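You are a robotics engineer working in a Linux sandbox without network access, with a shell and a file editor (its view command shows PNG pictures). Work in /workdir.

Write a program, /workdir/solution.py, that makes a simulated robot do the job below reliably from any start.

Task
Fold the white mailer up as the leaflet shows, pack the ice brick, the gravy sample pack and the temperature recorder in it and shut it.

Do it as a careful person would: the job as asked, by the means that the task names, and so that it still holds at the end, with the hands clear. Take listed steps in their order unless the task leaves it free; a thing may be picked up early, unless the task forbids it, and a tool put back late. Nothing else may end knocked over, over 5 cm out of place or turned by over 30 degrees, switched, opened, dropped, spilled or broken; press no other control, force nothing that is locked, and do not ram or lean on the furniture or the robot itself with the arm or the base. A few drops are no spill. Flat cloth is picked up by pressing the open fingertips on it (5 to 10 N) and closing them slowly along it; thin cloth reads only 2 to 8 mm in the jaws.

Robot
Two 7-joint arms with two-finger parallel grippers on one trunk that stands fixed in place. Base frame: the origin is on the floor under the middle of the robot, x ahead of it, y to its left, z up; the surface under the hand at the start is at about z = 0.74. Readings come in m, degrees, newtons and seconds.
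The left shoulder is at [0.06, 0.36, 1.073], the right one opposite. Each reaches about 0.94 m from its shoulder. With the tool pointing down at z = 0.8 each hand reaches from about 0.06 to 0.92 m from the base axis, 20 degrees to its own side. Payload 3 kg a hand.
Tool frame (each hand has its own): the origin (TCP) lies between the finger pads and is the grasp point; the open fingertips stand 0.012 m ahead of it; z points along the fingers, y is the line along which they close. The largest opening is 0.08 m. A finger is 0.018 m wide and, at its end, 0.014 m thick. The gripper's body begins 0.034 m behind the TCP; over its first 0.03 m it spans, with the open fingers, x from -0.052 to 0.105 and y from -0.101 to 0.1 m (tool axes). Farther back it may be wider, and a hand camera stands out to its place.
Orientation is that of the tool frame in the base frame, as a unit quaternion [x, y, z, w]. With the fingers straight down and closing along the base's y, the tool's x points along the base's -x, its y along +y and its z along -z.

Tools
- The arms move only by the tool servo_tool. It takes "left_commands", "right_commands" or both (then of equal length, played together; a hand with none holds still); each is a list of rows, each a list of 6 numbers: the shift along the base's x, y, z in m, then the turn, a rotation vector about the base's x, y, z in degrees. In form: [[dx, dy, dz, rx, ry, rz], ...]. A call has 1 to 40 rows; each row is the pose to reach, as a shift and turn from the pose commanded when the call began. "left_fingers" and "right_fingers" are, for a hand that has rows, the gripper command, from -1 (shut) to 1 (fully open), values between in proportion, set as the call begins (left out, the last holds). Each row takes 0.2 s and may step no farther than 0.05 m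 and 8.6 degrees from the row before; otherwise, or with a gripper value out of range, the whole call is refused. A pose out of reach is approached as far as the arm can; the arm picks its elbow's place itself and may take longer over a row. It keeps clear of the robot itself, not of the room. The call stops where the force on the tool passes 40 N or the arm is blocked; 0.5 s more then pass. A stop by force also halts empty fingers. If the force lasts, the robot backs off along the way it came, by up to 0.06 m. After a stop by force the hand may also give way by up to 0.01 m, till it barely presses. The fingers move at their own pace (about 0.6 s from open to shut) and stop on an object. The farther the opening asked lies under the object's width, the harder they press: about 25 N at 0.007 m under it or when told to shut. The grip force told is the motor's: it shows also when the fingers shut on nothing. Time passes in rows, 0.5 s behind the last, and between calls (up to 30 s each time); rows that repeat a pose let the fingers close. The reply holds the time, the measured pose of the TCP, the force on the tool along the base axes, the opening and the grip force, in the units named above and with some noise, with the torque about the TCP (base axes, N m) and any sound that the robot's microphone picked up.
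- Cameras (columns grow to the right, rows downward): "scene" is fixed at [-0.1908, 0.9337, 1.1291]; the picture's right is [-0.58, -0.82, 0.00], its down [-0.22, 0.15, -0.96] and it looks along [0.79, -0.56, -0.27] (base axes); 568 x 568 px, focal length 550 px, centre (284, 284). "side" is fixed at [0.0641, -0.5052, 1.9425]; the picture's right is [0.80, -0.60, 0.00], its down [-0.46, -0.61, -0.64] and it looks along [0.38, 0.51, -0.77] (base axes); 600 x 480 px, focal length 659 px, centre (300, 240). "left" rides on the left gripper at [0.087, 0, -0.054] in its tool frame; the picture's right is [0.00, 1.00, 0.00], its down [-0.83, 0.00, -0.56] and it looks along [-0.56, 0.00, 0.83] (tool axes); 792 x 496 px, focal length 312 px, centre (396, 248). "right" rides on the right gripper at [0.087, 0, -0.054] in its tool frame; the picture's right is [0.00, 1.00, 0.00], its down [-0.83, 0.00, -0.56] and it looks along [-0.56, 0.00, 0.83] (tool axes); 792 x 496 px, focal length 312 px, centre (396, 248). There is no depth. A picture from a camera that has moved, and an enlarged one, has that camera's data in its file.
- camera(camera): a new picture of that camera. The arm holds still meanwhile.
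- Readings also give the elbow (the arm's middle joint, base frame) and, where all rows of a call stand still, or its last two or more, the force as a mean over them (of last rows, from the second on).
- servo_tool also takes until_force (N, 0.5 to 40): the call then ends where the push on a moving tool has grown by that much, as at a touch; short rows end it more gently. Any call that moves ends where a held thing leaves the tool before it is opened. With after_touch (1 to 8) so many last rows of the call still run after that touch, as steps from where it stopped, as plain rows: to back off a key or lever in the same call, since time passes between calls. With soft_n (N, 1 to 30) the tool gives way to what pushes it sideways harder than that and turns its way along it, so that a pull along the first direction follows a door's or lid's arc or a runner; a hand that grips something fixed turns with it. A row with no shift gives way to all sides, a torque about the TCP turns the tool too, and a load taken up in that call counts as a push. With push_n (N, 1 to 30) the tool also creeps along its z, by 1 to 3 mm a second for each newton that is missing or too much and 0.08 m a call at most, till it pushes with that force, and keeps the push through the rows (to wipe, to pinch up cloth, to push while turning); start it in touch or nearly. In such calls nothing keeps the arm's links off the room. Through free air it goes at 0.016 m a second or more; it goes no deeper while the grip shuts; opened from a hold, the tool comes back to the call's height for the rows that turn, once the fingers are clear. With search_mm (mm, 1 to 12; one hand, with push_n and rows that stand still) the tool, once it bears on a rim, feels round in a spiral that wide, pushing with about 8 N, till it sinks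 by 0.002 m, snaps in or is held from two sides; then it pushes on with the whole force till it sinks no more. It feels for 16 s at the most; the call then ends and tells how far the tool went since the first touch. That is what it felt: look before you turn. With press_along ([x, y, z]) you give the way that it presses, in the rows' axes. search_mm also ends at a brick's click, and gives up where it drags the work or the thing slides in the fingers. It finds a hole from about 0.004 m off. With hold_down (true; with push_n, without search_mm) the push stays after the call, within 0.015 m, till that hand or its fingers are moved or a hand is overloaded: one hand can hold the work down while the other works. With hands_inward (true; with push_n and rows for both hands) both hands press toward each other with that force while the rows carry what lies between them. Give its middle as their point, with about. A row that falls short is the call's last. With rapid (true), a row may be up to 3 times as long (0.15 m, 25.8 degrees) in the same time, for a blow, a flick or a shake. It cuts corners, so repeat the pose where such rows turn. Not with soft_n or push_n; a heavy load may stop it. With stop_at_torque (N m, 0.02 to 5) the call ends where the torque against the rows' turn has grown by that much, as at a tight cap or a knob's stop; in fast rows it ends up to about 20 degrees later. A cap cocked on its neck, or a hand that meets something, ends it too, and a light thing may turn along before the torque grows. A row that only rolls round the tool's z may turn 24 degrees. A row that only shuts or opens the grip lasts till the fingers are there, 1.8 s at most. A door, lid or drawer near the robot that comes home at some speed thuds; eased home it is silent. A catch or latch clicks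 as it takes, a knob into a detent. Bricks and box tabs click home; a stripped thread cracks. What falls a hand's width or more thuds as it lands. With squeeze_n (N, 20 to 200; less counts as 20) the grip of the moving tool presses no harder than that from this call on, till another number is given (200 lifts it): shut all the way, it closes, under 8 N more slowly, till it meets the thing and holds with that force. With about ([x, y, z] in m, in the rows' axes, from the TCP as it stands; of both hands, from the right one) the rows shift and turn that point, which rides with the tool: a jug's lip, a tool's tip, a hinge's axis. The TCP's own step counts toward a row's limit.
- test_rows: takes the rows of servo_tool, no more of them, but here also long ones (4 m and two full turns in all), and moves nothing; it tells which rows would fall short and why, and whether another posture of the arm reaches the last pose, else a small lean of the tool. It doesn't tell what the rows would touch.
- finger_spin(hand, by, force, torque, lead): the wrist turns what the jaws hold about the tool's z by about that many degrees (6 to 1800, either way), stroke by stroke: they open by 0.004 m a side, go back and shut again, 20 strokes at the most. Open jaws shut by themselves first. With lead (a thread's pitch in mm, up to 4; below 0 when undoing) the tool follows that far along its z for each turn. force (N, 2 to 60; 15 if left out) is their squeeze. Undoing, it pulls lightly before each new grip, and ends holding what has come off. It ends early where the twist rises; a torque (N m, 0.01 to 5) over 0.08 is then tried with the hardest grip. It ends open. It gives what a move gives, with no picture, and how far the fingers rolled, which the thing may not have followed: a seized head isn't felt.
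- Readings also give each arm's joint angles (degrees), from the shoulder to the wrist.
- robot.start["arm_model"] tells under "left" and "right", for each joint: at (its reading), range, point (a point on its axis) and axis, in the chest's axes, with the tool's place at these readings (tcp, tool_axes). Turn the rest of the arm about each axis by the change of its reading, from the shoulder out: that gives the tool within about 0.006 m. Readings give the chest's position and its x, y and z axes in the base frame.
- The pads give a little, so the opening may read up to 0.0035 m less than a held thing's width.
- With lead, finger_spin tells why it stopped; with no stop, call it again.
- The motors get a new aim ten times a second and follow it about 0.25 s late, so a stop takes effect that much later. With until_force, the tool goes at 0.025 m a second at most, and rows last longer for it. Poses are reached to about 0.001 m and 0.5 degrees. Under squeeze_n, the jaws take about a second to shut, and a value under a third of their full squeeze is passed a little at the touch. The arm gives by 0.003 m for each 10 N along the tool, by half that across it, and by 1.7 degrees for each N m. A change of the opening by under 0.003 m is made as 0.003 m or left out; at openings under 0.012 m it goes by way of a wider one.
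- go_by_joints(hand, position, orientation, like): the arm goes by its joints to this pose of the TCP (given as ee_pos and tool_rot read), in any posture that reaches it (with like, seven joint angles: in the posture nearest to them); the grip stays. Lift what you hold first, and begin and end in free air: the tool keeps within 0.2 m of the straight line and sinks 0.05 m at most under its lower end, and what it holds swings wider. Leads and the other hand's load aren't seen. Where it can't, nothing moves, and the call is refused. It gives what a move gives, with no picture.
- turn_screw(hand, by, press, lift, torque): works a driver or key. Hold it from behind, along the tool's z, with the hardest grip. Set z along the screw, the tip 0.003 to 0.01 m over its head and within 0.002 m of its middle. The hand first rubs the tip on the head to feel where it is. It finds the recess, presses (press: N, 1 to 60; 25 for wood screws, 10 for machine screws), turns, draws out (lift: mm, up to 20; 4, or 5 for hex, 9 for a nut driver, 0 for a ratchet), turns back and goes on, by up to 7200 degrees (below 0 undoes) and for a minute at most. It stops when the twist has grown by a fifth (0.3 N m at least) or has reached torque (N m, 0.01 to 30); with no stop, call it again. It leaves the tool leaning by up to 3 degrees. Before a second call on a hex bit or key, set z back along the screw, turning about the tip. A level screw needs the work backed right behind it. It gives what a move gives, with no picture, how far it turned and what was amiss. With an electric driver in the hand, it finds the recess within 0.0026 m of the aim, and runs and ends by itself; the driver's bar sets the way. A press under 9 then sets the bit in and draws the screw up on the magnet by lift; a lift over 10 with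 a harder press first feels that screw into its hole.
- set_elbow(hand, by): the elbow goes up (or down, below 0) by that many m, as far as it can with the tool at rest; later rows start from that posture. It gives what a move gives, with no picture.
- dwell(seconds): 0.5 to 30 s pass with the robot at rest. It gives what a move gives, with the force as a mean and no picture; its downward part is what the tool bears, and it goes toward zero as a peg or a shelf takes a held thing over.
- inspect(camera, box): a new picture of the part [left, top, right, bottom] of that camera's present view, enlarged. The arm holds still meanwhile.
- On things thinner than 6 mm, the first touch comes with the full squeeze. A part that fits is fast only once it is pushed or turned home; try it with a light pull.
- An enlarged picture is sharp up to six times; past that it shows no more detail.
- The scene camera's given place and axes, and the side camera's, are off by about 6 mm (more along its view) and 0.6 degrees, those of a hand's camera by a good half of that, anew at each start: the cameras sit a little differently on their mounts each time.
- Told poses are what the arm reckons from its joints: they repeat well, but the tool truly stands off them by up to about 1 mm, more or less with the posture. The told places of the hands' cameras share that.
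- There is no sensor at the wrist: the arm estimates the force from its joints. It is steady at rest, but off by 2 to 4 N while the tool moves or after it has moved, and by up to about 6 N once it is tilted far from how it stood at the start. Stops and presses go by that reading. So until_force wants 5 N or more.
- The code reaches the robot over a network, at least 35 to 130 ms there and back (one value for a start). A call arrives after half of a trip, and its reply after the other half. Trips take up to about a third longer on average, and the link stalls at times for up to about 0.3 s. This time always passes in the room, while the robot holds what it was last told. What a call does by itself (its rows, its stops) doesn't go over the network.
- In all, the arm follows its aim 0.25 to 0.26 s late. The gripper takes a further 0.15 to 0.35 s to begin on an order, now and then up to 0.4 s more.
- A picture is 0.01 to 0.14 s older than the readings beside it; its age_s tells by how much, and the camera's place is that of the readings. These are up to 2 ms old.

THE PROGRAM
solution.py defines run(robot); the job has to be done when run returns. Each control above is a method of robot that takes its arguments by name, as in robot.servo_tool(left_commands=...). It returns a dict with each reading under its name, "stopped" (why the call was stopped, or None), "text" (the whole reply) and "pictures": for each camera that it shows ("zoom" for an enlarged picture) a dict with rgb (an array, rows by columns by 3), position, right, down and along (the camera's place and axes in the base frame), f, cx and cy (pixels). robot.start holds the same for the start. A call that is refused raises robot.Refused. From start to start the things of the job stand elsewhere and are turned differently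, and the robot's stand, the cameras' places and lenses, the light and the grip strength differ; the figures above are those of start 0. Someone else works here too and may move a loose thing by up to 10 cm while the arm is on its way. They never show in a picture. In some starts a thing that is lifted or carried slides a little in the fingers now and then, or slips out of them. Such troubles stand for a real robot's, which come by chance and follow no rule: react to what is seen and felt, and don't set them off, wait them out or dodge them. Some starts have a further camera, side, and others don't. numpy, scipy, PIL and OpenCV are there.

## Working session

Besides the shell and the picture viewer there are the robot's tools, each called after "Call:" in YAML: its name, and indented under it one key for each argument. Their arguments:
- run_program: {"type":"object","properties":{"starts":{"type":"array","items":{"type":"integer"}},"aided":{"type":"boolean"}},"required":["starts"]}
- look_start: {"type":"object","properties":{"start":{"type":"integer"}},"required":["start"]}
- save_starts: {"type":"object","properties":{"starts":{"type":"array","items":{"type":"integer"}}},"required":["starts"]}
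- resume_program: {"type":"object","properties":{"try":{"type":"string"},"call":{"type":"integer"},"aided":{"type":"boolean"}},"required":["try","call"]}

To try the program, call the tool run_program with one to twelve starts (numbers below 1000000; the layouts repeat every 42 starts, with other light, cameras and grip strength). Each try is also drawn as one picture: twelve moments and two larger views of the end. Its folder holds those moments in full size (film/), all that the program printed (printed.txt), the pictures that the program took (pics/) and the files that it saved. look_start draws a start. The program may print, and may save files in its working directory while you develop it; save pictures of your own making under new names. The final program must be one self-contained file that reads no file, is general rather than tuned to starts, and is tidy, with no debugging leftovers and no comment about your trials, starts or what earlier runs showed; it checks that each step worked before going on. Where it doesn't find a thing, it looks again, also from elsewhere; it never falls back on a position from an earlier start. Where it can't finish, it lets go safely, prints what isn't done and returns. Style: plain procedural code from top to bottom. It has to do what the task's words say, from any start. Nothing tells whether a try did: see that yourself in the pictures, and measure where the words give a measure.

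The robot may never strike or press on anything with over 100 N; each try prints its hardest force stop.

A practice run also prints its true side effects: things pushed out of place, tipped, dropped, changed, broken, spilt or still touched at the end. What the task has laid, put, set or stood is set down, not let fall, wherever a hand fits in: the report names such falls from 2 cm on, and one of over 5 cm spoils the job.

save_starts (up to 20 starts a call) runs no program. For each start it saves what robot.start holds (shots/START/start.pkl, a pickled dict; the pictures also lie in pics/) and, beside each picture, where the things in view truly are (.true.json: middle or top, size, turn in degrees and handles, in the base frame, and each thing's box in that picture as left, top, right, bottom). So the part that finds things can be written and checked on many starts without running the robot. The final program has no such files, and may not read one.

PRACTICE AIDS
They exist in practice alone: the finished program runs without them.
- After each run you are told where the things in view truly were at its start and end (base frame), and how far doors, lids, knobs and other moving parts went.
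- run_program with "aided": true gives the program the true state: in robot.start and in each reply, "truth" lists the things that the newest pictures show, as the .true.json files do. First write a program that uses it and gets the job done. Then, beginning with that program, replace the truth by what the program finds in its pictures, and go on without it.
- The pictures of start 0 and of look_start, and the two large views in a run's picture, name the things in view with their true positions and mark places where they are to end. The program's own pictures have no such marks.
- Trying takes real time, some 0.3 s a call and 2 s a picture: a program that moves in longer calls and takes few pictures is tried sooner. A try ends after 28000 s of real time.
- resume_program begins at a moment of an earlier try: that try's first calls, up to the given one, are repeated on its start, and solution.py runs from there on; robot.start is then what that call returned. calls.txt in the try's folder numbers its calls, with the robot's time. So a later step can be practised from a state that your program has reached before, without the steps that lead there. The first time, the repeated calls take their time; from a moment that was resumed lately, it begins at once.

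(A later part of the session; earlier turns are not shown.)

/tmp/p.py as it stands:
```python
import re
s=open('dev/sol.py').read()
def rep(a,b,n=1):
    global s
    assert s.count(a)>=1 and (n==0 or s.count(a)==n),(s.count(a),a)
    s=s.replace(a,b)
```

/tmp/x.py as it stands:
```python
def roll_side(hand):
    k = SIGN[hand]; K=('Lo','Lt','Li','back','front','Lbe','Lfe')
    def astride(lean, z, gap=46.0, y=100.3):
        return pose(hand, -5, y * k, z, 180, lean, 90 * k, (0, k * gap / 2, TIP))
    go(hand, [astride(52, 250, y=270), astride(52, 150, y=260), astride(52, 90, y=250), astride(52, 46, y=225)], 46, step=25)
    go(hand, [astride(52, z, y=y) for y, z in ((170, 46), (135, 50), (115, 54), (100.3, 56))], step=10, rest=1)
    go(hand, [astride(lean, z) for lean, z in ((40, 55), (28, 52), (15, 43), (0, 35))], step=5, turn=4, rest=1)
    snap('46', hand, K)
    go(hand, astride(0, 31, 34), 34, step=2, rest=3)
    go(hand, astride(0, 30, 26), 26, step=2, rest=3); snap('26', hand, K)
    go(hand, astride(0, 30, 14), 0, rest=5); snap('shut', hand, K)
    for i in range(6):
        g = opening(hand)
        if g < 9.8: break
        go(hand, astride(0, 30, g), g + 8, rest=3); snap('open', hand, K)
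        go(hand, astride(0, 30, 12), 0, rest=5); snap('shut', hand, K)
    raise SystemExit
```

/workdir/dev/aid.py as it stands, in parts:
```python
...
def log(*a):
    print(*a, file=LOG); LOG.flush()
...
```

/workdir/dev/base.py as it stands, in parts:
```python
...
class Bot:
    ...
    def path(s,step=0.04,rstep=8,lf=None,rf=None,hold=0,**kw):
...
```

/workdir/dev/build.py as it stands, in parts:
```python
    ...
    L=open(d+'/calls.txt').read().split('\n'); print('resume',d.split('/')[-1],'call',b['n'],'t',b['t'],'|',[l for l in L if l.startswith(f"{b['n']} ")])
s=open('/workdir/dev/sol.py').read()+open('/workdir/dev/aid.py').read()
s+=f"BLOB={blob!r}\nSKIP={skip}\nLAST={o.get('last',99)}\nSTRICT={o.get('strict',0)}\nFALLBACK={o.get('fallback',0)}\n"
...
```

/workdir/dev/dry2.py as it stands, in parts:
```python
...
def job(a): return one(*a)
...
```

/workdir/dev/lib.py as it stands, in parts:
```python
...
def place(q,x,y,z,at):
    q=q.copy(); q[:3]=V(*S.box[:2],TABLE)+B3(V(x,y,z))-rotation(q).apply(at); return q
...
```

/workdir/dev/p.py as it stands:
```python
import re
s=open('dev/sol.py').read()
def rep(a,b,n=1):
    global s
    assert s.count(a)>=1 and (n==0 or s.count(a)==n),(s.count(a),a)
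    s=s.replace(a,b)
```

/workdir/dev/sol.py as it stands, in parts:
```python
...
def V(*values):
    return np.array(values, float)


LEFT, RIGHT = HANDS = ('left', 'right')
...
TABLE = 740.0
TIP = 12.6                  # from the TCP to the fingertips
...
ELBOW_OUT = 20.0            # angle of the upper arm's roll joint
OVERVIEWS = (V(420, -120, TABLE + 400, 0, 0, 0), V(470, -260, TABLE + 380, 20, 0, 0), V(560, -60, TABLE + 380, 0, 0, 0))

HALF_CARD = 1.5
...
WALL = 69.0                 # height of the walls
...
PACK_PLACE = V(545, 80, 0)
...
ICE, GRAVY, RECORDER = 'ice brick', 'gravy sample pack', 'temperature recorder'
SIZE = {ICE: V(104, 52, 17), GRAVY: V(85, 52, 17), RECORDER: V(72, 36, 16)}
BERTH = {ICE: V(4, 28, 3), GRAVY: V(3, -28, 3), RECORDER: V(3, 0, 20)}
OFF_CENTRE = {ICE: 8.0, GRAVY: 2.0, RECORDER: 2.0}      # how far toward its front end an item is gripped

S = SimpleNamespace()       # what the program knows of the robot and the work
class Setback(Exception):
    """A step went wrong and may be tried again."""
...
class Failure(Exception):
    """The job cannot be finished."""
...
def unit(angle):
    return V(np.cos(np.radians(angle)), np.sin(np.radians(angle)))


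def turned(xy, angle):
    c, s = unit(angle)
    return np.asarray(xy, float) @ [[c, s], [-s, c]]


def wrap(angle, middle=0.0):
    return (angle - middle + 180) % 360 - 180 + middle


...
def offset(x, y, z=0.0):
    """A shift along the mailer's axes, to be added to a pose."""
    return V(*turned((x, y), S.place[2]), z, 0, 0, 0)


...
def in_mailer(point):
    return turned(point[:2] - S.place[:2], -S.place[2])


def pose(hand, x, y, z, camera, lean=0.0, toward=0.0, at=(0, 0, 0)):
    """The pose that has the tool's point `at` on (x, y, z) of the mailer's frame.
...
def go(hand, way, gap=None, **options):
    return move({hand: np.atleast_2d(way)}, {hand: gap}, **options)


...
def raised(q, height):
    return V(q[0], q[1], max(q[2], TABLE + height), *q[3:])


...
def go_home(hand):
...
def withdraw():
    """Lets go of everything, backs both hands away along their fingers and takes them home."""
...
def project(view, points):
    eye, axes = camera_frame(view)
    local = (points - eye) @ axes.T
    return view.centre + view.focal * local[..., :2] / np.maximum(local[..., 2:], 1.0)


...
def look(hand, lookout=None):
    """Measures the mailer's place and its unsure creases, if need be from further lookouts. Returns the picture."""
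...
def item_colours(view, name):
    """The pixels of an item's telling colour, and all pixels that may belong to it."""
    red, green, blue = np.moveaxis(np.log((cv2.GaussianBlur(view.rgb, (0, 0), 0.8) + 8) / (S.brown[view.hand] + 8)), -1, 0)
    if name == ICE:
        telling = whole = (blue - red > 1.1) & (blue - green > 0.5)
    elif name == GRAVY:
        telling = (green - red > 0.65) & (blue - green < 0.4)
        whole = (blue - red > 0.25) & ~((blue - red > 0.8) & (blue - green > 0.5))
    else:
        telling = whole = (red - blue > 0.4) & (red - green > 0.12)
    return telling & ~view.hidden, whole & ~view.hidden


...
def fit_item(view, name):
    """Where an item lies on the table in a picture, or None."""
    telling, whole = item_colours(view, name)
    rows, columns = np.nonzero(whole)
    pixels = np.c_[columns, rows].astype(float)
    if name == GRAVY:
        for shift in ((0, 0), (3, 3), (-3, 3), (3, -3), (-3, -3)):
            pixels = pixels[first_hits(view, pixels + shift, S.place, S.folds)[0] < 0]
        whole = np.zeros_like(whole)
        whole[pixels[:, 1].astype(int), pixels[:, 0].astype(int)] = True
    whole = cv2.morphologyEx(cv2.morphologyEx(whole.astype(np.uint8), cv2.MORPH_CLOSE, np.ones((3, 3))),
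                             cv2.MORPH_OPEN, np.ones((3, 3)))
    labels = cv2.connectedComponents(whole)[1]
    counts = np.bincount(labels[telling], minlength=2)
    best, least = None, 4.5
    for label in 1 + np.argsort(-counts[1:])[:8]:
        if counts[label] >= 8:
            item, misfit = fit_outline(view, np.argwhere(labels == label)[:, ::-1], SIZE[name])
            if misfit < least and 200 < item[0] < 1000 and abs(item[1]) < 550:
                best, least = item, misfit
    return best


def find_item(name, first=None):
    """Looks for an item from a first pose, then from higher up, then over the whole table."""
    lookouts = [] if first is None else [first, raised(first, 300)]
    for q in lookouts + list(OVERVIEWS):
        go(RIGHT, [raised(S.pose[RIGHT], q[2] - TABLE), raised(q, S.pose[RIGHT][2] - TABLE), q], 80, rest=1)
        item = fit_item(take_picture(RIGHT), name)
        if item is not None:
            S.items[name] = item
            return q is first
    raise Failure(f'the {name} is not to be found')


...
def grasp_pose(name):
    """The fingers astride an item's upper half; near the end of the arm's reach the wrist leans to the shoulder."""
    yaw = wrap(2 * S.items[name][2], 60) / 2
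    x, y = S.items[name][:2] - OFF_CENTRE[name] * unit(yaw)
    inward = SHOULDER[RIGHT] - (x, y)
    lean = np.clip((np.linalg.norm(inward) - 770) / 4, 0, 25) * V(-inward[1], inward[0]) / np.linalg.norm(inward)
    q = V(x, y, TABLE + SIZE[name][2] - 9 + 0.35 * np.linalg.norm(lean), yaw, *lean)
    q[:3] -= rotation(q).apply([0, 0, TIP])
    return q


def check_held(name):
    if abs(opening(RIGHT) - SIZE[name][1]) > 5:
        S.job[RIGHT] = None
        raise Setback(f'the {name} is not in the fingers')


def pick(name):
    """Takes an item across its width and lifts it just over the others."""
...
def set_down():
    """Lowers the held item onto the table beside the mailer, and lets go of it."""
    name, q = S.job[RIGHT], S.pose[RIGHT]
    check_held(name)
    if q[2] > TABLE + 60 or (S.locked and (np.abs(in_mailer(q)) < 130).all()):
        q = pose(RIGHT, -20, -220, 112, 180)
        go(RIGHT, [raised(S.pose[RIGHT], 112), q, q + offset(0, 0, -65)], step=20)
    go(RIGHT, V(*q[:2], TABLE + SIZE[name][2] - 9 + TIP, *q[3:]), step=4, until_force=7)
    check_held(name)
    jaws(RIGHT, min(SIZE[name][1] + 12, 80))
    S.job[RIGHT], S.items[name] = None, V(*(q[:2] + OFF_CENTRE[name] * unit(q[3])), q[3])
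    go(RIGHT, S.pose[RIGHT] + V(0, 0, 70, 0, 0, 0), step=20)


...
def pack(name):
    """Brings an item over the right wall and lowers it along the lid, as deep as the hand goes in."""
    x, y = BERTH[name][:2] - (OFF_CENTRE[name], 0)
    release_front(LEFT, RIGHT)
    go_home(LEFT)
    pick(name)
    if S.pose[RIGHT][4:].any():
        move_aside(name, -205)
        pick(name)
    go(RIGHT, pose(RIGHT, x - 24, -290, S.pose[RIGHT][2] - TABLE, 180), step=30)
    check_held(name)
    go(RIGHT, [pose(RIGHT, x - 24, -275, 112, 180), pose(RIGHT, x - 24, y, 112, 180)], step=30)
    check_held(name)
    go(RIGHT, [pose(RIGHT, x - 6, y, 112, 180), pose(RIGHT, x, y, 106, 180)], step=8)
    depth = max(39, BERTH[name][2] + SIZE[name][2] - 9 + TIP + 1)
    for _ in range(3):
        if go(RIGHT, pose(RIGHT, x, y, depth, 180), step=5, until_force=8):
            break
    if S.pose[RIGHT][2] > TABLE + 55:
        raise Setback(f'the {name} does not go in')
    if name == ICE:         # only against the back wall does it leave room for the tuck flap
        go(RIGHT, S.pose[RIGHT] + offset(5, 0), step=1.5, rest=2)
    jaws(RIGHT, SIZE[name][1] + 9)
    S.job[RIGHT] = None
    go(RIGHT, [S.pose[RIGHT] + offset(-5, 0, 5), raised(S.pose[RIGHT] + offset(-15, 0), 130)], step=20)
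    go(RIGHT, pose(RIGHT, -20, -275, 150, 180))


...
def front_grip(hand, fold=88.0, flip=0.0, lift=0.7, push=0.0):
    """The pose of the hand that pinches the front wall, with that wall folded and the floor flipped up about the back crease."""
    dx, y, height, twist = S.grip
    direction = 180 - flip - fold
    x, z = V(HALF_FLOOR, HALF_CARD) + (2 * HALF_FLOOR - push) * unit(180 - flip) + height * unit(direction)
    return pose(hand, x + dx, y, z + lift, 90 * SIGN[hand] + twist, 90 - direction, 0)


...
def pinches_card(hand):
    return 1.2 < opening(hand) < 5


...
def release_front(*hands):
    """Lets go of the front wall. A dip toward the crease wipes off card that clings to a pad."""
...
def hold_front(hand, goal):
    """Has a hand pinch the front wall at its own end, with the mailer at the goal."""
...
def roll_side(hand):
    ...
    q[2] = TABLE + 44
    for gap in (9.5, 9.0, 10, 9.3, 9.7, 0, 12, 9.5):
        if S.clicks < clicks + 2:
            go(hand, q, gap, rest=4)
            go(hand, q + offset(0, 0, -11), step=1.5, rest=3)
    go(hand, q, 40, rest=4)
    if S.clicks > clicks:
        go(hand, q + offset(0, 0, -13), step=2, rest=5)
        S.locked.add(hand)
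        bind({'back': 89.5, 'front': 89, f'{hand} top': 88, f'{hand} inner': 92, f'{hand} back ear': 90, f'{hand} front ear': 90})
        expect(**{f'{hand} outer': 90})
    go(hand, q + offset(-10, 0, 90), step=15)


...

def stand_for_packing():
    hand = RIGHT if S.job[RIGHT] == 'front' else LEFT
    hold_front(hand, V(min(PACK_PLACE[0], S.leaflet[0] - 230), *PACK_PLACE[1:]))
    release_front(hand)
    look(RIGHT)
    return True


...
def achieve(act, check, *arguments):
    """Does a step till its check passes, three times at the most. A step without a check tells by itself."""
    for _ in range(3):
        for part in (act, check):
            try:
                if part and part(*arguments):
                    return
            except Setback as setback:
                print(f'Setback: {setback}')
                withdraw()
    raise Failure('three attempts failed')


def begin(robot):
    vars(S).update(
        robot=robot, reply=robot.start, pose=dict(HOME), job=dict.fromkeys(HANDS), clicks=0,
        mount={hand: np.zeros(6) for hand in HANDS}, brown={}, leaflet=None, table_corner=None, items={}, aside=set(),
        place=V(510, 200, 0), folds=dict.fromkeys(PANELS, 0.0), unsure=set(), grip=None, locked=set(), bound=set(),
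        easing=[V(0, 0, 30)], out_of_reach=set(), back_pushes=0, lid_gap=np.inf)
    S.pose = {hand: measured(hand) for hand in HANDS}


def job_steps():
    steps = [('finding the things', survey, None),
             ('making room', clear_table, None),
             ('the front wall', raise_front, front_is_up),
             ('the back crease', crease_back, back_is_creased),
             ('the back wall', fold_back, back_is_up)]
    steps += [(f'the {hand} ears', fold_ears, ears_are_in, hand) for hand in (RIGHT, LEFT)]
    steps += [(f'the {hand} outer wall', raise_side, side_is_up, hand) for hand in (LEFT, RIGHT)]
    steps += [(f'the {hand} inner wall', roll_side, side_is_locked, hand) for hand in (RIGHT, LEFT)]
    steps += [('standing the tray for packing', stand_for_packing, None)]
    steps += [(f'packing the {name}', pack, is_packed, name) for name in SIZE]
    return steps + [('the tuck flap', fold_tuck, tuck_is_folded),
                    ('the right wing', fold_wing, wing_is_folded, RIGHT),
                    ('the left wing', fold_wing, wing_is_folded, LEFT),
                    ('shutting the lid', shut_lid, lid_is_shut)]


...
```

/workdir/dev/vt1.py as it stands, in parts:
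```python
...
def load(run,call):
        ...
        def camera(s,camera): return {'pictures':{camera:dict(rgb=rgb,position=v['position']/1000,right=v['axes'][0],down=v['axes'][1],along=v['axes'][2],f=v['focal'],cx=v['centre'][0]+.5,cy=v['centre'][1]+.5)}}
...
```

View /tmp/m.png

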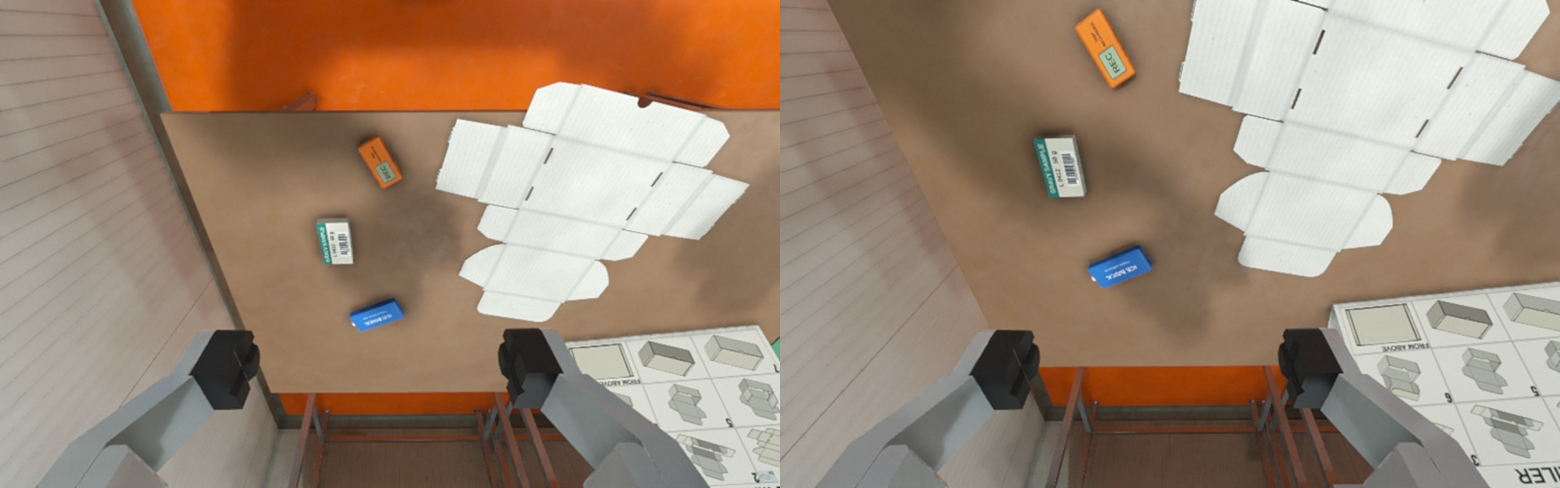

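```bash
cd /workdir && python3 - <<'E'
import json,numpy as np
P=[]
for n in range(20):
    T={}
    for c in('scene','left','right'):
        for t in json.load(open(f'/workdir/shots/{n}/pics/000_{c}.true.json'))['things']: T[t['name']]=t
    P+=[T[k]['centre'][:2] for k in('ice brick','gravy sample pack','temperature recorder') if k in T]
P=np.array(P); print(np.sort(P[:,0])[[0,1,2,3,-4,-3,-2,-1]],np.sort(P[:,1])[[0,1,2,3,-4,-3,-2,-1]])
E
grep -h '^CAL' runs/08[45]_*/log.txt | sed -E 's/.*\} //' | tr '\n' ';'; echo; grep -c '^I .*None' runs/08[45]_*/log.txt | grep -v ':0'
cat > /tmp/a.py <<'E'
exec(open('/workdir/dev/vt1.py').read())
fo=sol.fit_outline; REC=[]
def fit2(view,pixels,size):
    hull = cv2.convexHull(pixels.astype(np.float32))[:, 0]
    x,m=fo(view,pixels,size)
    directions = np.array([unit(a) for a in range(0, 360, 10)]).T
    corners = np.array([(x, y, z) for x in (-0.5, 0.5) for y in (-0.5, 0.5) for z in (0, 1)]) * (size - [2, 2, 0])
    block = np.c_[x[:2] + turned(corners[:, :2], x[2]), TABLE + corners[:, 2]]
    e=(project(view, block) @ directions).max(0) - (hull @ directions).max(0)
    sc=np.linalg.norm(V(*x[:2], TABLE) - view.position)/view.focal
    REC.append((x,m,e.mean(),sc,np.sqrt(np.mean((e-np.clip(e.mean(),-2.5,1))**2))*sc)); return x,m
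sol.fit_outline=fit2
import collections; G=collections.defaultdict(list); B=collections.defaultdict(list)
for f in sorted(glob.glob('/workdir/runs/08[45]_*/views/*item*.pkl')):
    run=f.split('/')[3]; c=int(os.path.basename(f)[:4]); b=pickle.load(open(f,'rb')); name=b['name']
    if not b['truth'] or name not in b['truth']: continue
    if 'survey' in b['where']: continue
    r=load(run,c); v=r[0] if isinstance(r,tuple) else r
    REC.clear(); sol.fit_item(v,name); t=1000*np.array(b['truth'][name]['centre'][:2])
    for x,m,mean,sc,m2 in REC: (G if np.linalg.norm(x[:2]-t)<15 else B)[name,sc>1].append((m,mean,m2))
for k in sorted(G): a=np.array(G[k]); print('good',k,len(a),'misfit max',a[:,0].max().round(1),'bloat',a[:,1].min().round(1),a[:,1].max().round(1),'new max',a[:,2].max().round(1))
for k in sorted(B): a=np.array(B[k]); print('bad',k,len(a),'misfit min',a[:,0].min().round(1),'new min',np.sort(a[:,2])[:3])
E
OMP_NUM_THREADS=1 timeout 500 python3 /tmp/a.py
```

```text
[0.328 0.36  0.367 0.391 0.754 0.778 0.819 0.837] [-0.301 -0.294 -0.284 -0.27   0.025  0.034  0.052  0.064]
0.99 table [ 372. -496.] leaflet [828. 344.];0.99 table [ 300. -540.] leaflet [748. 248.];0.98 table [ 428. -468.] leaflet [876. 500.];0.99 table [ 380. -464.] leaflet [788. 360.];0.99 table [ 324. -492.] leaflet [820. 300.];0.98 table [ 324. -540.] leaflet [756. 220.];0.99 table [ 380. -516.] leaflet [860. 300.];0.99 table [ 376. -516.] leaflet [760. 320.];0.99 table [ 300. -488.] leaflet [708. 372.];0.99 table [ 300. -480.] leaflet [772. 368.];0.99 table [ 328. -484.] leaflet [748. 360.];0.99 table [ 300. -488.] leaflet [708. 372.];0.99 table [ 376. -560.] leaflet [864. 284.];0.99 table [ 332. -536.] leaflet [824. 268.];0.99 table [ 328. -484.] leaflet [760. 348.];0.99 table [ 376. -500.] leaflet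 [804. 336.];0.99 table [ 376. -540.] leaflet [784. 220.];0.97 table [ 332. -460.] leaflet [788. 384.];0.99 table [ 300. -448.] leaflet [768. 300.];0.99 table [ 424. -520.] leaflet [868. 420.];0.99 table [ 300. -492.] leaflet [764. 372.];0.99 table [ 376. -520.] leaflet [756. 324.];
runs/084_start19/log.txt:3
runs/084_start4/log.txt:3
runs/084_start5/log.txt:1
runs/085_start4/log.txt:3
runs/085_start57/log.txt:4
runs/085_start61/log.txt:3
good ('gravy sample pack', np.False_) 48 misfit max 1.4 bloat -1.2 0.6 new max 1.3
good ('gravy sample pack', np.True_) 5 misfit max 1.5 bloat 0.2 0.5 new max 1.3
good ('ice brick', np.False_) 45 misfit max 48.3 bloat 3.0 76.4 new max 47.8
good ('ice brick', np.True_) 11 misfit max 5.6 bloat 2.1 2.8 new max 3.6
good ('temperature recorder', np.False_) 40 misfit max 1.8 bloat 1.4 2.7 new max 1.3
good ('temperature recorder', np.True_) 8 misfit max 5.4 bloat 0.9 2.3 new max 3.9
bad ('ice brick', np.False_) 109 misfit min 45.1 new min [44.4 44.6 44.6]
bad ('ice brick', np.True_) 1 misfit min 44.5 new min [42.5]
bad ('temperature recorder', np.False_) 10 misfit min 28.3 new min [27.4 27.5 27.8]
bad ('temperature recorder', np.True_) 123 misfit min 7.3 new min [5.1 5.3 7.4]
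```

```bash
cd /workdir && grep '^I .*None' runs/08[45]_*/log.txt | cut -c6-110 | uniq -c; cat > /tmp/a.py <<'E'
exec(open('/workdir/dev/vt1.py').read())
fo=sol.fit_outline; REC=[]
def fit2(view,pixels,size):
    x,m=fo(view,pixels,size); REC.append((x,m,pixels)); return x,m
sol.fit_outline=fit2
import collections; G=collections.defaultdict(list); crops=[]
directions = np.array([unit(a) for a in range(0, 360, 10)]).T
for f in sorted(glob.glob('/workdir/runs/08[45]_*/views/*item*.pkl')):
    run=f.split('/')[3]; c=int(os.path.basename(f)[:4]); b=pickle.load(open(f,'rb')); name=b['name']
    if not b['truth'] or name not in b['truth'] or 'survey' in b['where']: continue
    r=load(run,c); v=r[0] if isinstance(r,tuple) else r
    REC.clear(); sol.fit_item(v,name); T=b['truth'][name]; t=1000*np.array(T['centre'][:2])
    C=[q for q in REC if np.linalg.norm(q[0][:2]-t)<25]
    if not C: continue
    x,m,p=min(C,key=lambda q:q[1]); hull=cv2.convexHull(p.astype(np.float32))[:,0]
    def e(s):
        corners = np.array([(x, y, z) for x in (-0.5, 0.5) for y in (-0.5, 0.5) for z in (0, 1)]) * V(s[3],s[4],SIZE[name][2])
        return (project(v,np.c_[s[:2] + turned(corners[:, :2], s[2]), TABLE + corners[:, 2]]) @ directions).max(0) - (hull @ directions).max(0)
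    s=least_squares(e,V(*x,*SIZE[name][:2])); sc=np.linalg.norm(V(*x[:2], TABLE) - v.position)/v.focal
    G[name,sc>1].append((m,s.x[3],s.x[4],np.sqrt(np.mean(s.fun**2))*sc,turned(x[:2]-t,-T['yaw'])[0]))
    if m>4.2 or (name==ICE and len(crops)<3):
        u,w=project(v,V(*t,750)).astype(int); R=int(75/sc); im=v.rgb.astype(np.uint8).copy(); cv2.polylines(im,[hull.astype(np.int32)],True,(255,0,255),1)
        im=np.pad(im,((R,R),(R,R),(0,0)))[w:w+2*R,u:u+2*R]; crops.append(cv2.resize(im,(260,260),interpolation=cv2.INTER_NEAREST))
for k in sorted(G): a=np.array(G[k]); print(k,len(a),'misfit,L,W,rms,dx: min',a.min(0),'med',np.median(a,0),'max',a.max(0))
crops=crops[:12]+[np.zeros((260,260,3),np.uint8)]*(12-len(crops[:12]))
Image.fromarray(np.vstack([np.hstack(crops[:6]),np.hstack(crops[6:])])).save('/tmp/m.png')
E
OMP_NUM_THREADS=1 timeout 500 python3 /tmp/a.py
```

```text
      3 084_start19/log.txt:I temperature recorder None true[ 778.  -71. -161.] boxNone
      3 084_start4/log.txt:I ice brick None true[ 665. -132.  112.] boxNone
      1 084_start5/log.txt:I temperature recorder None true[ 649. -168.  138.] boxNone
      3 085_start4/log.txt:I ice brick None true[ 665. -132.  112.] boxNone
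      4 085_start57/log.txt:I ice brick None true[ 819. -145.  -64.] boxNone
      3 085_start61/log.txt:I temperature recorder None true[ 778.  -71. -161.] boxNone
('gravy sample pack', np.False_) 48 misfit,L,W,rms,dx: min [ 0.5 78.2 49.3  0.2 -2. ] med [ 0.6 82.5 51.6  0.3  0.2] max [ 1.4 83.4 53.5  0.9  3.5]
('gravy sample pack', np.True_) 5 misfit,L,W,rms,dx: min [ 0.9 78.2 49.8  0.6  0.1] med [ 1.2 79.6 50.8  0.8  2.3] max [ 1.5 82.4 52.1  0.9  2.4]
('ice brick', np.False_) 42 misfit,L,W,rms,dx: min [ 1.9 93.3 47.2  0.4 -4.3] med [ 2.3 95.7 48.   0.5 -2. ] max [ 3.1 96.8 48.7  0.5  0.2]
('ice brick', np.True_) 11 misfit,L,W,rms,dx: min [ 3.4 92.6 33.4  0.5 -2.5] med [ 5.  96.5 37.3  0.7 -1.8] max [ 5.6 97.8 44.9  1.3 -0.9]
('temperature recorder', np.False_) 40 misfit,L,W,rms,dx: min [ 1.1 64.9 32.8  0.4 -2.2] med [ 1.3 66.  33.7  0.5 -0.2] max [ 1.8 66.6 34.4  0.6  1.6]
('temperature recorder', np.True_) 8 misfit,L,W,rms,dx: min [ 1.7 55.9 26.7  0.6  0.4] med [ 4.4 60.5 31.5  1.9  1.8] max [ 5.4 65.8 33.6  2.6  3. ]
```

View /tmp/m.png

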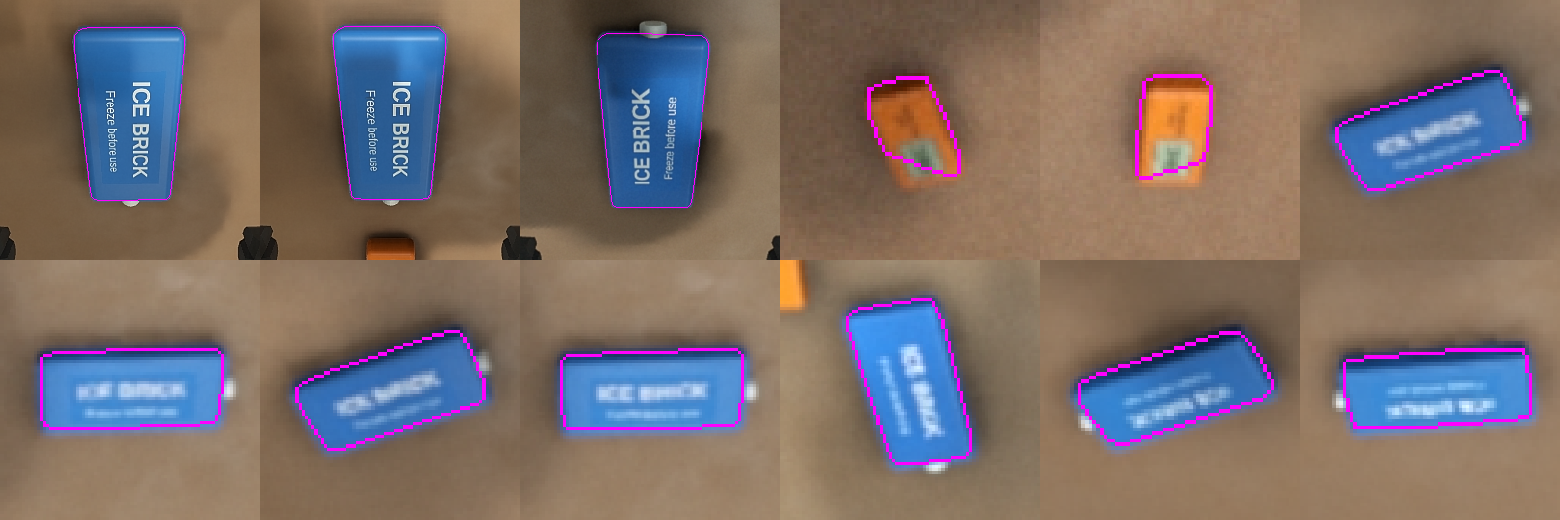

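```bash
cd /workdir && cat > /tmp/cache.py <<'E'
exec(open('/workdir/dev/vt1.py').read())
out=[]
for f in sorted(glob.glob('/workdir/runs/08[45]_*/views/*item*.pkl')+glob.glob('/workdir/runs/078_*/views/*item*.pkl')):
    run=f.split('/')[3]; c=int(os.path.basename(f)[:4]); b=pickle.load(open(f,'rb')); name=b['name']
    if not b['truth'] or name not in b['truth']: continue
    try:
        if 'survey' in b['where']:
            c0=min(int(os.path.basename(g)[:4]) for g in glob.glob(f'/workdir/runs/{run}/views/*mailer.pkl'))
            r=load(run,c0); vars(S).update(b['S'])
        else: r=load(run,c)
    except Exception as e: print(run,c,e); continue
    v=r[0] if isinstance(r,tuple) else r
    v.rgb=v.rgb.astype(np.uint8); del v.white
    T=b['truth'][name]
    out.append((run,c,name,v,{k:getattr(S,k) for k in('brown','mount','place','folds')},V(1000*T['centre'][0],1000*T['centre'][1],T['yaw'])))
pickle.dump(out,open('/tmp/items.pkl','wb')); print(len(out))
E
OMP_NUM_THREADS=1 timeout 550 python3 /tmp/cache.py
cat > /tmp/ev.py <<'E'
exec(open('/workdir/dev/vt1.py').read())
import collections
DATA=pickle.load(open('/tmp/items.pkl','rb'))
def evaluate(names=None):
    fo=sol.fit_outline; REC=[]
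    def fit2(view,pixels,size):
        x,m=fo(view,pixels,size); REC.append((x,m)); return x,m
    sol.fit_outline=fit2; G=collections.defaultdict(list); B=collections.defaultdict(list); miss=[]
    for run,c,name,v,st,t in DATA:
        if names and name not in names: continue
        vars(S).update(st); v=SimpleNamespace(**vars(v)); v.rgb=v.rgb.astype(np.float32); REC.clear(); r=sol.fit_item(v,name)
        far=np.linalg.norm(V(*t[:2], TABLE) - v.position)>300
        if r is None or np.linalg.norm(r[:2]-t[:2])>15: miss.append((run[2:],c,name[:3],t[:2].tolist(),r is None))
        C=[q for q in REC if np.linalg.norm(q[0][:2]-t[:2])<15]
        if C:
            x,m=min(C,key=lambda q:q[1]); G[name[:3],bool(far)].append((m,*np.abs(turned(x[:2]-t[:2],-t[2])),abs(wrap(2*(x[2]-t[2]))/2)))
        B[name[:3]]+=[m for x,m in REC if np.linalg.norm(x[:2]-t[:2])>=15 and 200<x[0]<1000 and abs(x[1])<550]
    sol.fit_outline=fo
    for k in sorted(G): a=np.array(G[k]); print(k,len(a),'misfit,dL,dW,da med',np.median(a,0),'max',a.max(0))
    for k in B: print('false',k,np.sort(B[k])[:4])
    print('miss',len(miss),miss[:8])
E
cat > /tmp/a.py <<'E'
exec(open('/tmp/ev.py').read())
evaluate()
E
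OMP_NUM_THREADS=1 python3 /tmp/a.py
```

```text
329
('gra', False) 71 misfit,dL,dW,da med [0.6 0.5 0.4 0.3] max [1.4 3.5 1.5 0.9]
('gra', True) 39 misfit,dL,dW,da med [1.1 1.2 0.6 0.5] max [2.3 3.4 2.6 1.6]
('ice', False) 65 misfit,dL,dW,da med [2.3 2.  0.4 0.3] max [3.1 4.3 1.6 0.9]
('ice', True) 49 misfit,dL,dW,da med [3.8 1.9 0.7 0.5] max [5.8 3.6 2.1 2.6]
('tem', False) 62 misfit,dL,dW,da med [1.3 0.7 0.4 0.3] max [1.8 2.2 1.5 0.8]
('tem', True) 43 misfit,dL,dW,da med [2.3 0.7 0.7 0.9] max [6.  3.8 3.  5.7]
false gra [16.7]
false ice [42.8 44.5 45.1 45.2]
false tem [ 8.8  9.9 10.3 11.1]
miss 21 [('8_start15', 13, 'ice', [819.0, -145.0], True), ('8_start15', 15, 'ice', [819.0, -145.0], True), ('8_start15', 17, 'ice', [819.0, -145.0], True), ('8_start5', 13, 'tem', [649.0, -168.0], True), ('4_start19', 13, 'tem', [778.0, -71.0], True), ('4_start19', 15, 'tem', [778.0, -71.0], True), ('4_start19', 17, 'tem', [778.0, -71.0], True), ('4_start4', 13, 'ice', [665.0, -132.0], True)]
```

```bash
cd /workdir && cat > /tmp/a.py <<'E'
exec(open('/tmp/ev.py').read())
oc=sol.item_colours
def mk(ti,tr,tg):
    def item_colours(view,name):
        red, green, blue = np.moveaxis(np.log((cv2.GaussianBlur(view.rgb, (0, 0), 0.8) + 8) / (S.brown[view.hand] + 8)), -1, 0)
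        t,w=oc(view,name)
        if name==ICE: w=(blue-red>ti)&(blue-green>ti*tg)
        if name==RECORDER: w=(red-blue>tr)&(red-green>0.3*tr)
        return t,w&~view.hidden
    return item_colours
for ti,tr,tg in((0.75,0.3,.45),(0.55,0.22,.45),(0.4,0.15,.45)):
    print(ti,tr); sol.item_colours=mk(ti,tr,tg); evaluate((ICE,RECORDER))
E
OMP_NUM_THREADS=1 python3 /tmp/a.py | cut -c1-250
```

```text
0.75 0.3
('ice', False) 65 misfit,dL,dW,da med [1.7 2.  0.4 0.3] max [2.5 4.1 1.6 0.9]
('ice', True) 49 misfit,dL,dW,da med [2.4 2.  0.6 0.5] max [3.9 3.3 2.  1.7]
('tem', False) 62 misfit,dL,dW,da med [1.1 0.7 0.4 0.3] max [1.5 2.3 1.4 0.8]
('tem', True) 43 misfit,dL,dW,da med [1.6 0.6 0.4 0.8] max [3.3 1.9 1.1 1.5]
false ice [47.  47.7 47.7 48.6]
false tem [ 8.7  9.8 10.3 10.9]
miss 0 []
0.55 0.22
('ice', False) 65 misfit,dL,dW,da med [1.4 2.1 0.4 0.3] max [2.1 4.4 1.6 0.9]
('ice', True) 49 misfit,dL,dW,da med [1.7 2.  0.6 0.4] max [2.8 3.2 2.1 1.1]
('tem', False) 62 misfit,dL,dW,da med [0.9 0.6 0.4 0.3] max [1.3 2.4 1.4 0.8]
('tem', True) 43 misfit,dL,dW,da med [1.2 0.5 0.4 0.8] max [2.2 1.8 1.3 1.7]
false ice []
false tem [ 7.7  8.7  9.6 10.3]
miss 0 []
0.4 0.15
('ice', False) 65 misfit,dL,dW,da med [1.2 1.9 0.4 0.2] max [4.5 4.6 1.6 0.8]
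('ice', True) 48 misfit,dL,dW,da med [1.3 2.1 0.6 0.3] max [2.1 3.  2.2 1.4]
('tem', False) 62 misfit,dL,dW,da med [0.8 0.7 0.3 0.3] max [2.8 6.6 1.4 2.5]
('tem', True) 43 misfit,dL,dW,da med [1.2 0.5 0.3 1. ] max [1.5 1.9 1.4 3.5]
false ice [194.3]
false tem [7.7 8.  8.4 9.4]
miss 2 [('8_start2', 36, 'ice', [544.0, -75.0], True), ('4_start10', 12, 'ice', [560.0, -26.0], True)]
```

```bash
cd /workdir && python3 - <<'E'
exec(open('/workdir/dev/p.py').read())
rep('''OVERVIEWS = (V(420, -120, TABLE + 400, 0, 0, 0), V(470, -260, TABLE + 380, 20, 0, 0), V(560, -60, TABLE + 380, 0, 0, 0))
''','''OVERVIEWS = [V(x, y, TABLE + z, yaw, 0, 0) for x, y, z, yaw in
             ((420, -120, 400, 0), (470, -260, 380, 20), (560, -60, 380, 0), (350, -160, 330, 0))]
''')
rep('''OFF_CENTRE = {ICE: 8.0, GRAVY: 2.0, RECORDER: 2.0}      # how far toward its front end an item is gripped
''','''OFF_CENTRE = 8.0            # an item is gripped this far toward its front end, which keeps the hand off the lid
''')
s=s.replace('OFF_CENTRE[name]','OFF_CENTRE')
rep('''        telling = whole = (blue - red > 1.1) & (blue - green > 0.5)
''','''        telling = (blue - red > 1.1) & (blue - green > 0.5)
        whole = (blue - red > 0.62) & (blue - green > 0.28)
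''')
rep('''        telling = whole = (red - blue > 0.4) & (red - green > 0.12)
''','''        telling = (red - blue > 0.4) & (red - green > 0.12)
        whole = (red - blue > 0.24) & (red - green > 0.07)
''')
rep('best, least = None, 4.5','best, least = None, 5.0')
rep('''    lookouts = [] if first is None else [first, raised(first, 300)]
    for q in lookouts + list(OVERVIEWS):
''','''    S.items.pop(name, None)
    for q in ([] if first is None else [first, raised(first, 300)]) + OVERVIEWS:
''')
rep("raise Failure(f'the {name} is not to be found')","raise Setback(f'the {name} is not to be found')")
rep("q = pose(RIGHT, -20, -220, 112, 180)","q = pose(RIGHT, -20, -240, 112, 180)")
rep('''    x, y = BERTH[name][:2] - (OFF_CENTRE, 0)
    release_front(LEFT, RIGHT)
    go_home(LEFT)
    pick(name)
''','''    x, y = BERTH[name][:2] - (OFF_CENTRE, 0)
    if S.job[LEFT] or S.job[RIGHT]:
        withdraw()
    if name not in S.items:
        with suppress(Setback):
            find_item(name)
    if name not in S.items or in_mailer(S.items[name])[1] > -228:       # by the wall the hand has no room
        stand_tray(min(S.place[1] + 110, 250))
    pick(name)
''')
rep('''    go(RIGHT, [pose(RIGHT, x - 24, -275, 112, 180), pose(RIGHT, x - 24, y, 112, 180)], step=30)
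    check_held(name)
    go(RIGHT, [pose(RIGHT, x - 6, y, 112, 180), pose(RIGHT, x, y, 106, 180)], step=8)
''','''    go(RIGHT, [pose(RIGHT, x + dx, b, 112, 180) for dx, b in ((-24, -275), (-24, -165), (-4, -125), (-4, y))], step=30)
    check_held(name)
    go(RIGHT, pose(RIGHT, x, y, 106, 180), step=8)
''')
rep("if S.pose[RIGHT][2] > TABLE + 55:","if S.pose[RIGHT][2] + 9 - TIP > TABLE + WALL - 4:")
rep('''        go(RIGHT, S.pose[RIGHT] + offset(5, 0), step=1.5, rest=2)
''','''        go(RIGHT, S.pose[RIGHT] + offset(5, 0), step=1.5, rest=2)
        check_held(name)
        S.ice_is_back = True
''')
rep('''def stand_for_packing():
    hand = RIGHT if S.job[RIGHT] == 'front' else LEFT
    hold_front(hand, V(min(PACK_PLACE[0], S.leaflet[0] - 230), *PACK_PLACE[1:]))
    release_front(hand)
    look(RIGHT)
    return True
''','''def stand_tray(y=PACK_PLACE[1]):
    hand = RIGHT if S.job[RIGHT] == 'front' else LEFT
    hold_front(hand, V(min(PACK_PLACE[0], S.leaflet[0] - 230), y, PACK_PLACE[2]))
    release_front(hand)
    look(RIGHT)
    return True


def settle_contents():
    """Brings a tray that was moved off back, and tips it if the ice brick has to slide to the back wall."""
    if not S.ice_is_back:
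        hold_front(LEFT, V(S.place[0], *PACK_PLACE[1:]))
        go_home(RIGHT)
        go(LEFT, [front_grip(LEFT, flip=a) for a in np.linspace(0, 36, 19)], rest=8)
        go(LEFT, [front_grip(LEFT, flip=a) for a in np.linspace(36, 0, 19)], rest=2)
        S.ice_is_back = pinches_card(LEFT)
    if S.job[LEFT] or abs(S.place[1] - PACK_PLACE[1]) > 40:
        stand_tray()
    return S.ice_is_back
''')
rep("('standing the tray for packing', stand_for_packing, None)","('standing the tray for packing', stand_tray, None)")
rep('''    return steps + [('the tuck flap', fold_tuck, tuck_is_folded),
''','''    return steps + [('settling the contents', settle_contents, None),
                    ('the tuck flap', fold_tuck, tuck_is_folded),
''')
rep('''    """Does a step till its check passes, three times at the most. A step without a check tells by itself."""
    for _ in range(3):
''','''    """Does a step till its check passes, five times at the most. A step without a check tells by itself."""
    for _ in range(5):
''')
rep("raise Failure('three attempts failed')","raise Failure('five attempts failed')")
rep("back_pushes=0, lid_gap=np.inf)","back_pushes=0, ice_is_back=False, lid_gap=np.inf)")
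open('/workdir/dev/sol.py','w').write(s)
E
cat dev/build.py; grep -n "depth = 22.5" -B2 -A3 dev/sol.py
```

```text
# usage: build.py [from=RUN:STEP] [last=STEP] [strict=1] [fallback=1] [extra=file]
import sys,pickle,base64,zlib,glob
o=dict(a.split('=') for a in sys.argv[1:])
blob='';skip=0
if 'from' in o:
    r,k=o['from'].split(':'); d=glob.glob(f'/workdir/runs/{int(r):03d}_*')[0] if r.isdigit() else '/workdir/runs/'+r; raw=open(f'{d}/state_{int(k):02d}.pkl','rb').read(); b=pickle.loads(raw)
    blob=base64.b64encode(zlib.compress(raw)).decode(); skip=int(o.get('as',b['k']))
    L=open(d+'/calls.txt').read().split('\n'); print('resume',d.split('/')[-1],'call',b['n'],'t',b['t'],'|',[l for l in L if l.startswith(f"{b['n']} ")])
s=open('/workdir/dev/sol.py').read()+open('/workdir/dev/aid.py').read()
s+=f"BLOB={blob!r}\nSKIP={skip}\nLAST={o.get('last',99)}\nSTRICT={o.get('strict',0)}\nFALLBACK={o.get('fallback',0)}\n"
if 'extra' in o: s+=open(o['extra']).read()
open('/workdir/solution.py','w').write(s)
1237-    look(RIGHT)
1238-    start = min(S.folds['back'] - 6, 80)
1239:    depth = 22.5 + 4 * S.back_pushes
1240-    S.back_pushes += 1
1241-    expect(**{'back': 91, 'lid': 0, 'left back ear': -24, 'right back ear': -24})
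1242-    go(RIGHT, raised(pushing(start) + offset(75, -170), 250), 50)
```

```bash
cd /workdir && python3 - <<'E'
exec(open('/workdir/dev/p.py').read())
rep('''    if S.job[LEFT] or S.job[RIGHT]:
        withdraw()
    if name not in S.items:
        with''','''    if name not in S.items:
        with''')
rep("depth = 22.5 + 4 * S.back_pushes","depth = 22.5 + 4 * min(S.back_pushes, 2)")
open('/workdir/dev/sol.py','w').write(s)
E
cat > dev/x_drop.py <<'E'
_go = go
def go(hand, way, gap=None, **o):
    f = sys._getframe(1)
    if f.f_code.co_name == 'pack' and isinstance(way, list) and len(way) == 4 and DROPS.get(f.f_locals['name']):
        name = f.f_locals['name']; Y = DROPS[name].pop(0); ys = [in_mailer(q)[1] for q in way]
        at = lambda y: V(*(np.interp(y, ys, [q[i] for q in way]) for i in range(6)))
        _go(hand, [q for q, y in zip(way, ys) if y < Y - 15] + [at(Y - 15)], step=30)
        S.job[hand] = None
        try: _go(hand, [at(Y + 45)], SIZE[name][1] + 16, step=30, rest=2)
        except Setback: pass
        S.robot.camera(camera='scene'); log('DROPPED', name, Y)
        raise Setback('dropped')
    return _go(hand, way, gap, **o)
_begin2 = begin
def begin(robot):
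    _begin2(robot); vars(S).setdefault('ice_is_back', False)
E
cat > /tmp/mk.sh <<'E'
#!/bin/bash
# mk.sh FROM "DROPS" [more build args]
cd /workdir; (cat dev/x_drop.py; echo "DROPS = $2") > /tmp/x.py; python3 dev/build.py from=$1 extra=/tmp/x.py "${@:3}"
E
chmod +x /tmp/mk.sh; sed -i "s/S.locked.add/S.locked.add/" dev/sol.py; OMP_NUM_THREADS=1 python3 dev/dry2.py 19 4 15 | cut -c1-200; /tmp/mk.sh 085_start45:12 "{ICE: [-112, -20], GRAVY: [-112], RECORDER: [-180, -75]}"
```

```text
start 4 [382. 284.  18.] calls 339 t 973
  roll_side:1356 arm 3 j6/l7 row 14/15 [ 44.  30. -15. 127.  17.  25.  16.] [ 18.  27.  17. 131. -22.  24. -37.]
  roll_side:1357 arm 4 j6/l7 row 0/7 [ 44.  30. -15. 127.  17.  25.  16.] [ 18.  27.  17. 131. -22.  24. -37.]
  roll_side:1358 arm 7 j6/l7 row 0/6 [ 43.  30. -14. 128.  17.  24.  15.] [ 18.  27.  17. 131. -22.  24. -37.]
start 15 [535. 204. -12.] calls 338 t 964
  roll_side:1356 arm 3 j6/l7 row 14/15 [ 44.  30. -15. 127.  17.  25.  16.] [ 18.  27.  17. 131. -22.  24. -37.]
  roll_side:1357 arm 4 j6/l7 row 0/7 [ 44.  30. -15. 127.  17.  25.  16.] [ 18.  27.  17. 131. -22.  24. -37.]
  roll_side:1358 arm 7 j6/l7 row 0/6 [ 43.  30. -14. 128.  17.  24.  15.] [ 18.  27.  17. 131. -22.  24. -37.]
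resume 085_start45 call 302 t 745.0 | ['302 745.1 s camera']
```

Call:
resume_program:
  try: "085_start45"
  call: 302
  aided: true

```text
start 45: the program ran to its end; ended at 1329 s after 296 calls; force stops 0; side effects: ice brick was dropped, not set down; ice brick was let fall 9 cm into its place; picture: runs/086_start45/film.png
truly, at the start (base frame, m): white mailer middle [0.541, 0.143, 0.741], turned -26.0 degrees; ice brick middle [0.419, -0.265, 0.748], turned 35.0 degrees; white mailer inside top [0.543, 0.146, 0.743], turned -26.0 degrees; gravy sample pack middle [0.68, -0.27, 0.748], turned -150.0 degrees; temperature recorder middle [0.562, -0.197, 0.748], turned 64.0 degrees; white mailer right back ear middle [0.691, 0.173, 0.741], turned to 0.0 degrees (shut 90.0, open 0.0); white mailer right outer wall middle [0.661, 0.085, 0.741], turned to -0.0 degrees (shut 90.0, open 0.0); white mailer right wall top middle [0.695, 0.069, 0.741], turned to 0.0 degrees (shut 90.0, open 0.0); white mailer right inner wall middle [0.729, 0.052, 0.741], turned to 0.0 degrees (shut 90.0, open 0.0); white mailer back wall middle [0.582, 0.227, 0.741], turned to -0.0 degrees (shut 90.0, open 0.0); white mailer right lid wing middle [0.723, 0.261, 0.741], turned to 0.0 degrees (shut 90.0, open 0.0); white mailer right front ear middle [0.61, 0.007, 0.741], turned to -0.0 degrees (shut 90.0, open 0.0); white mailer lid middle [0.622, 0.31, 0.741], turned to -0.0 degrees (shut 90.0, open 0.0); white mailer front wall middle [0.501, 0.059, 0.741], turned to 0.0 degrees (shut 90.0, open 0.0); white mailer left back ear middle [0.472, 0.279, 0.741], turned to 0.0 degrees (shut 90.0, open 0.0); white mailer tuck flap middle [0.66, 0.389, 0.741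], turned to -0.0 degrees (shut 90.0, open 0.0)
truly, at the end (base frame, m): white mailer middle [0.542, 0.25, 0.741], turned -90.0 degrees; ice brick middle [0.544, 0.261, 0.751], turned -1.0 degrees; white mailer inside top [0.546, 0.25, 0.743], turned -90.0 degrees; gravy sample pack middle [0.536, 0.044, 0.748], turned -177.0 degrees; temperature recorder middle [0.548, -0.25, 0.748], turned 0.0 degrees; white mailer left lid wing middle [0.6, 0.362, 0.868], turned to 5.5 degrees (shut 90.0, open 0.0); white mailer tuck flap middle [0.602, 0.25, 0.956], turned to -0.0 degrees (shut 90.0, open 0.0); white mailer left wall top middle [0.542, 0.345, 0.811], turned to 88.3 degrees (shut 90.0, open 0.0); white mailer lid middle [0.602, 0.25, 0.868], turned to -0.0 degrees (shut 90.0, open 0.0); white mailer left front ear middle [0.509, 0.345, 0.775], turned to 89.5 degrees (shut 90.0, open 0.0); white mailer left outer wall middle [0.542, 0.348, 0.776], turned to 89.6 degrees (shut 90.0, open 0.0); white mailer left inner wall middle [0.542, 0.341, 0.777], turned to 91.1 degrees (shut 90.0, open 0.0); white mailer left back ear middle [0.575, 0.345, 0.775], turned to 89.5 degrees (shut 90.0, open 0.0); white mailer front wall middle [0.482, 0.25, 0.776], turned to 89.0 degrees (shut 90.0, open 0.0); white mailer back wall middle [0.601, 0.25, 0.776], turned to 89.7 degrees (shut 90.0, open 0.0); white mailer right lid wing middle [0.6, 0.137, 0.868], turned to 0.9 degrees (shut 90.0, open 0.0)
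truly, parts that move: white mailer right back ear turns from 90 (shut) to 0 (open) degrees: 0 at the start, -56.1 to 136.1 on the way, 89.5 at the end; white mailer right outer wall turns from 90 (shut) to 0 (open) degrees: -0 at the start, -4 to 90.4 on the way, 89.6 at the end; white mailer right wall top turns from 90 (shut) to 0 (open) degrees: 0 at the start, 0 to 99.3 on the way, 88.8 at the end; white mailer right inner wall turns from 90 (shut) to 0 (open) degrees: 0 at the start, 0 to 109.6 on the way, 90.6 at the end; white mailer back wall turns from 90 (shut) to 0 (open) degrees: -0 at the start, -0 to 155.4 on the way, 89.7 at the end; white mailer right lid wing turns from 90 (shut) to 0 (open) degrees: 0 at the start, 0 to 1.8 on the way, 0.9 at the end; white mailer right front ear turns from 90 (shut) to 0 (open) degrees: -0 at the start, -0 to 146.2 on the way, 89.5 at the end; white mailer lid turns from 90 (shut) to 0 (open) degrees: -0 at the start, -0.2 to 1.8 on the way, -0 at the end
Setback: dropped
Setback: dropped
Setback: dropped
Setback: the gravy sample pack is not to be found
Setback: the gravy sample pack is not to be found
Setback: the gravy sample pack is not to be found
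Setback: the gravy sample pack is not to be found
Stopped: five attempts failed. Not done: packing the gravy sample pack, packing the temperature recorder, settling the contents, the tuck flap, the right wing, the left wing, shutting the lid.
```

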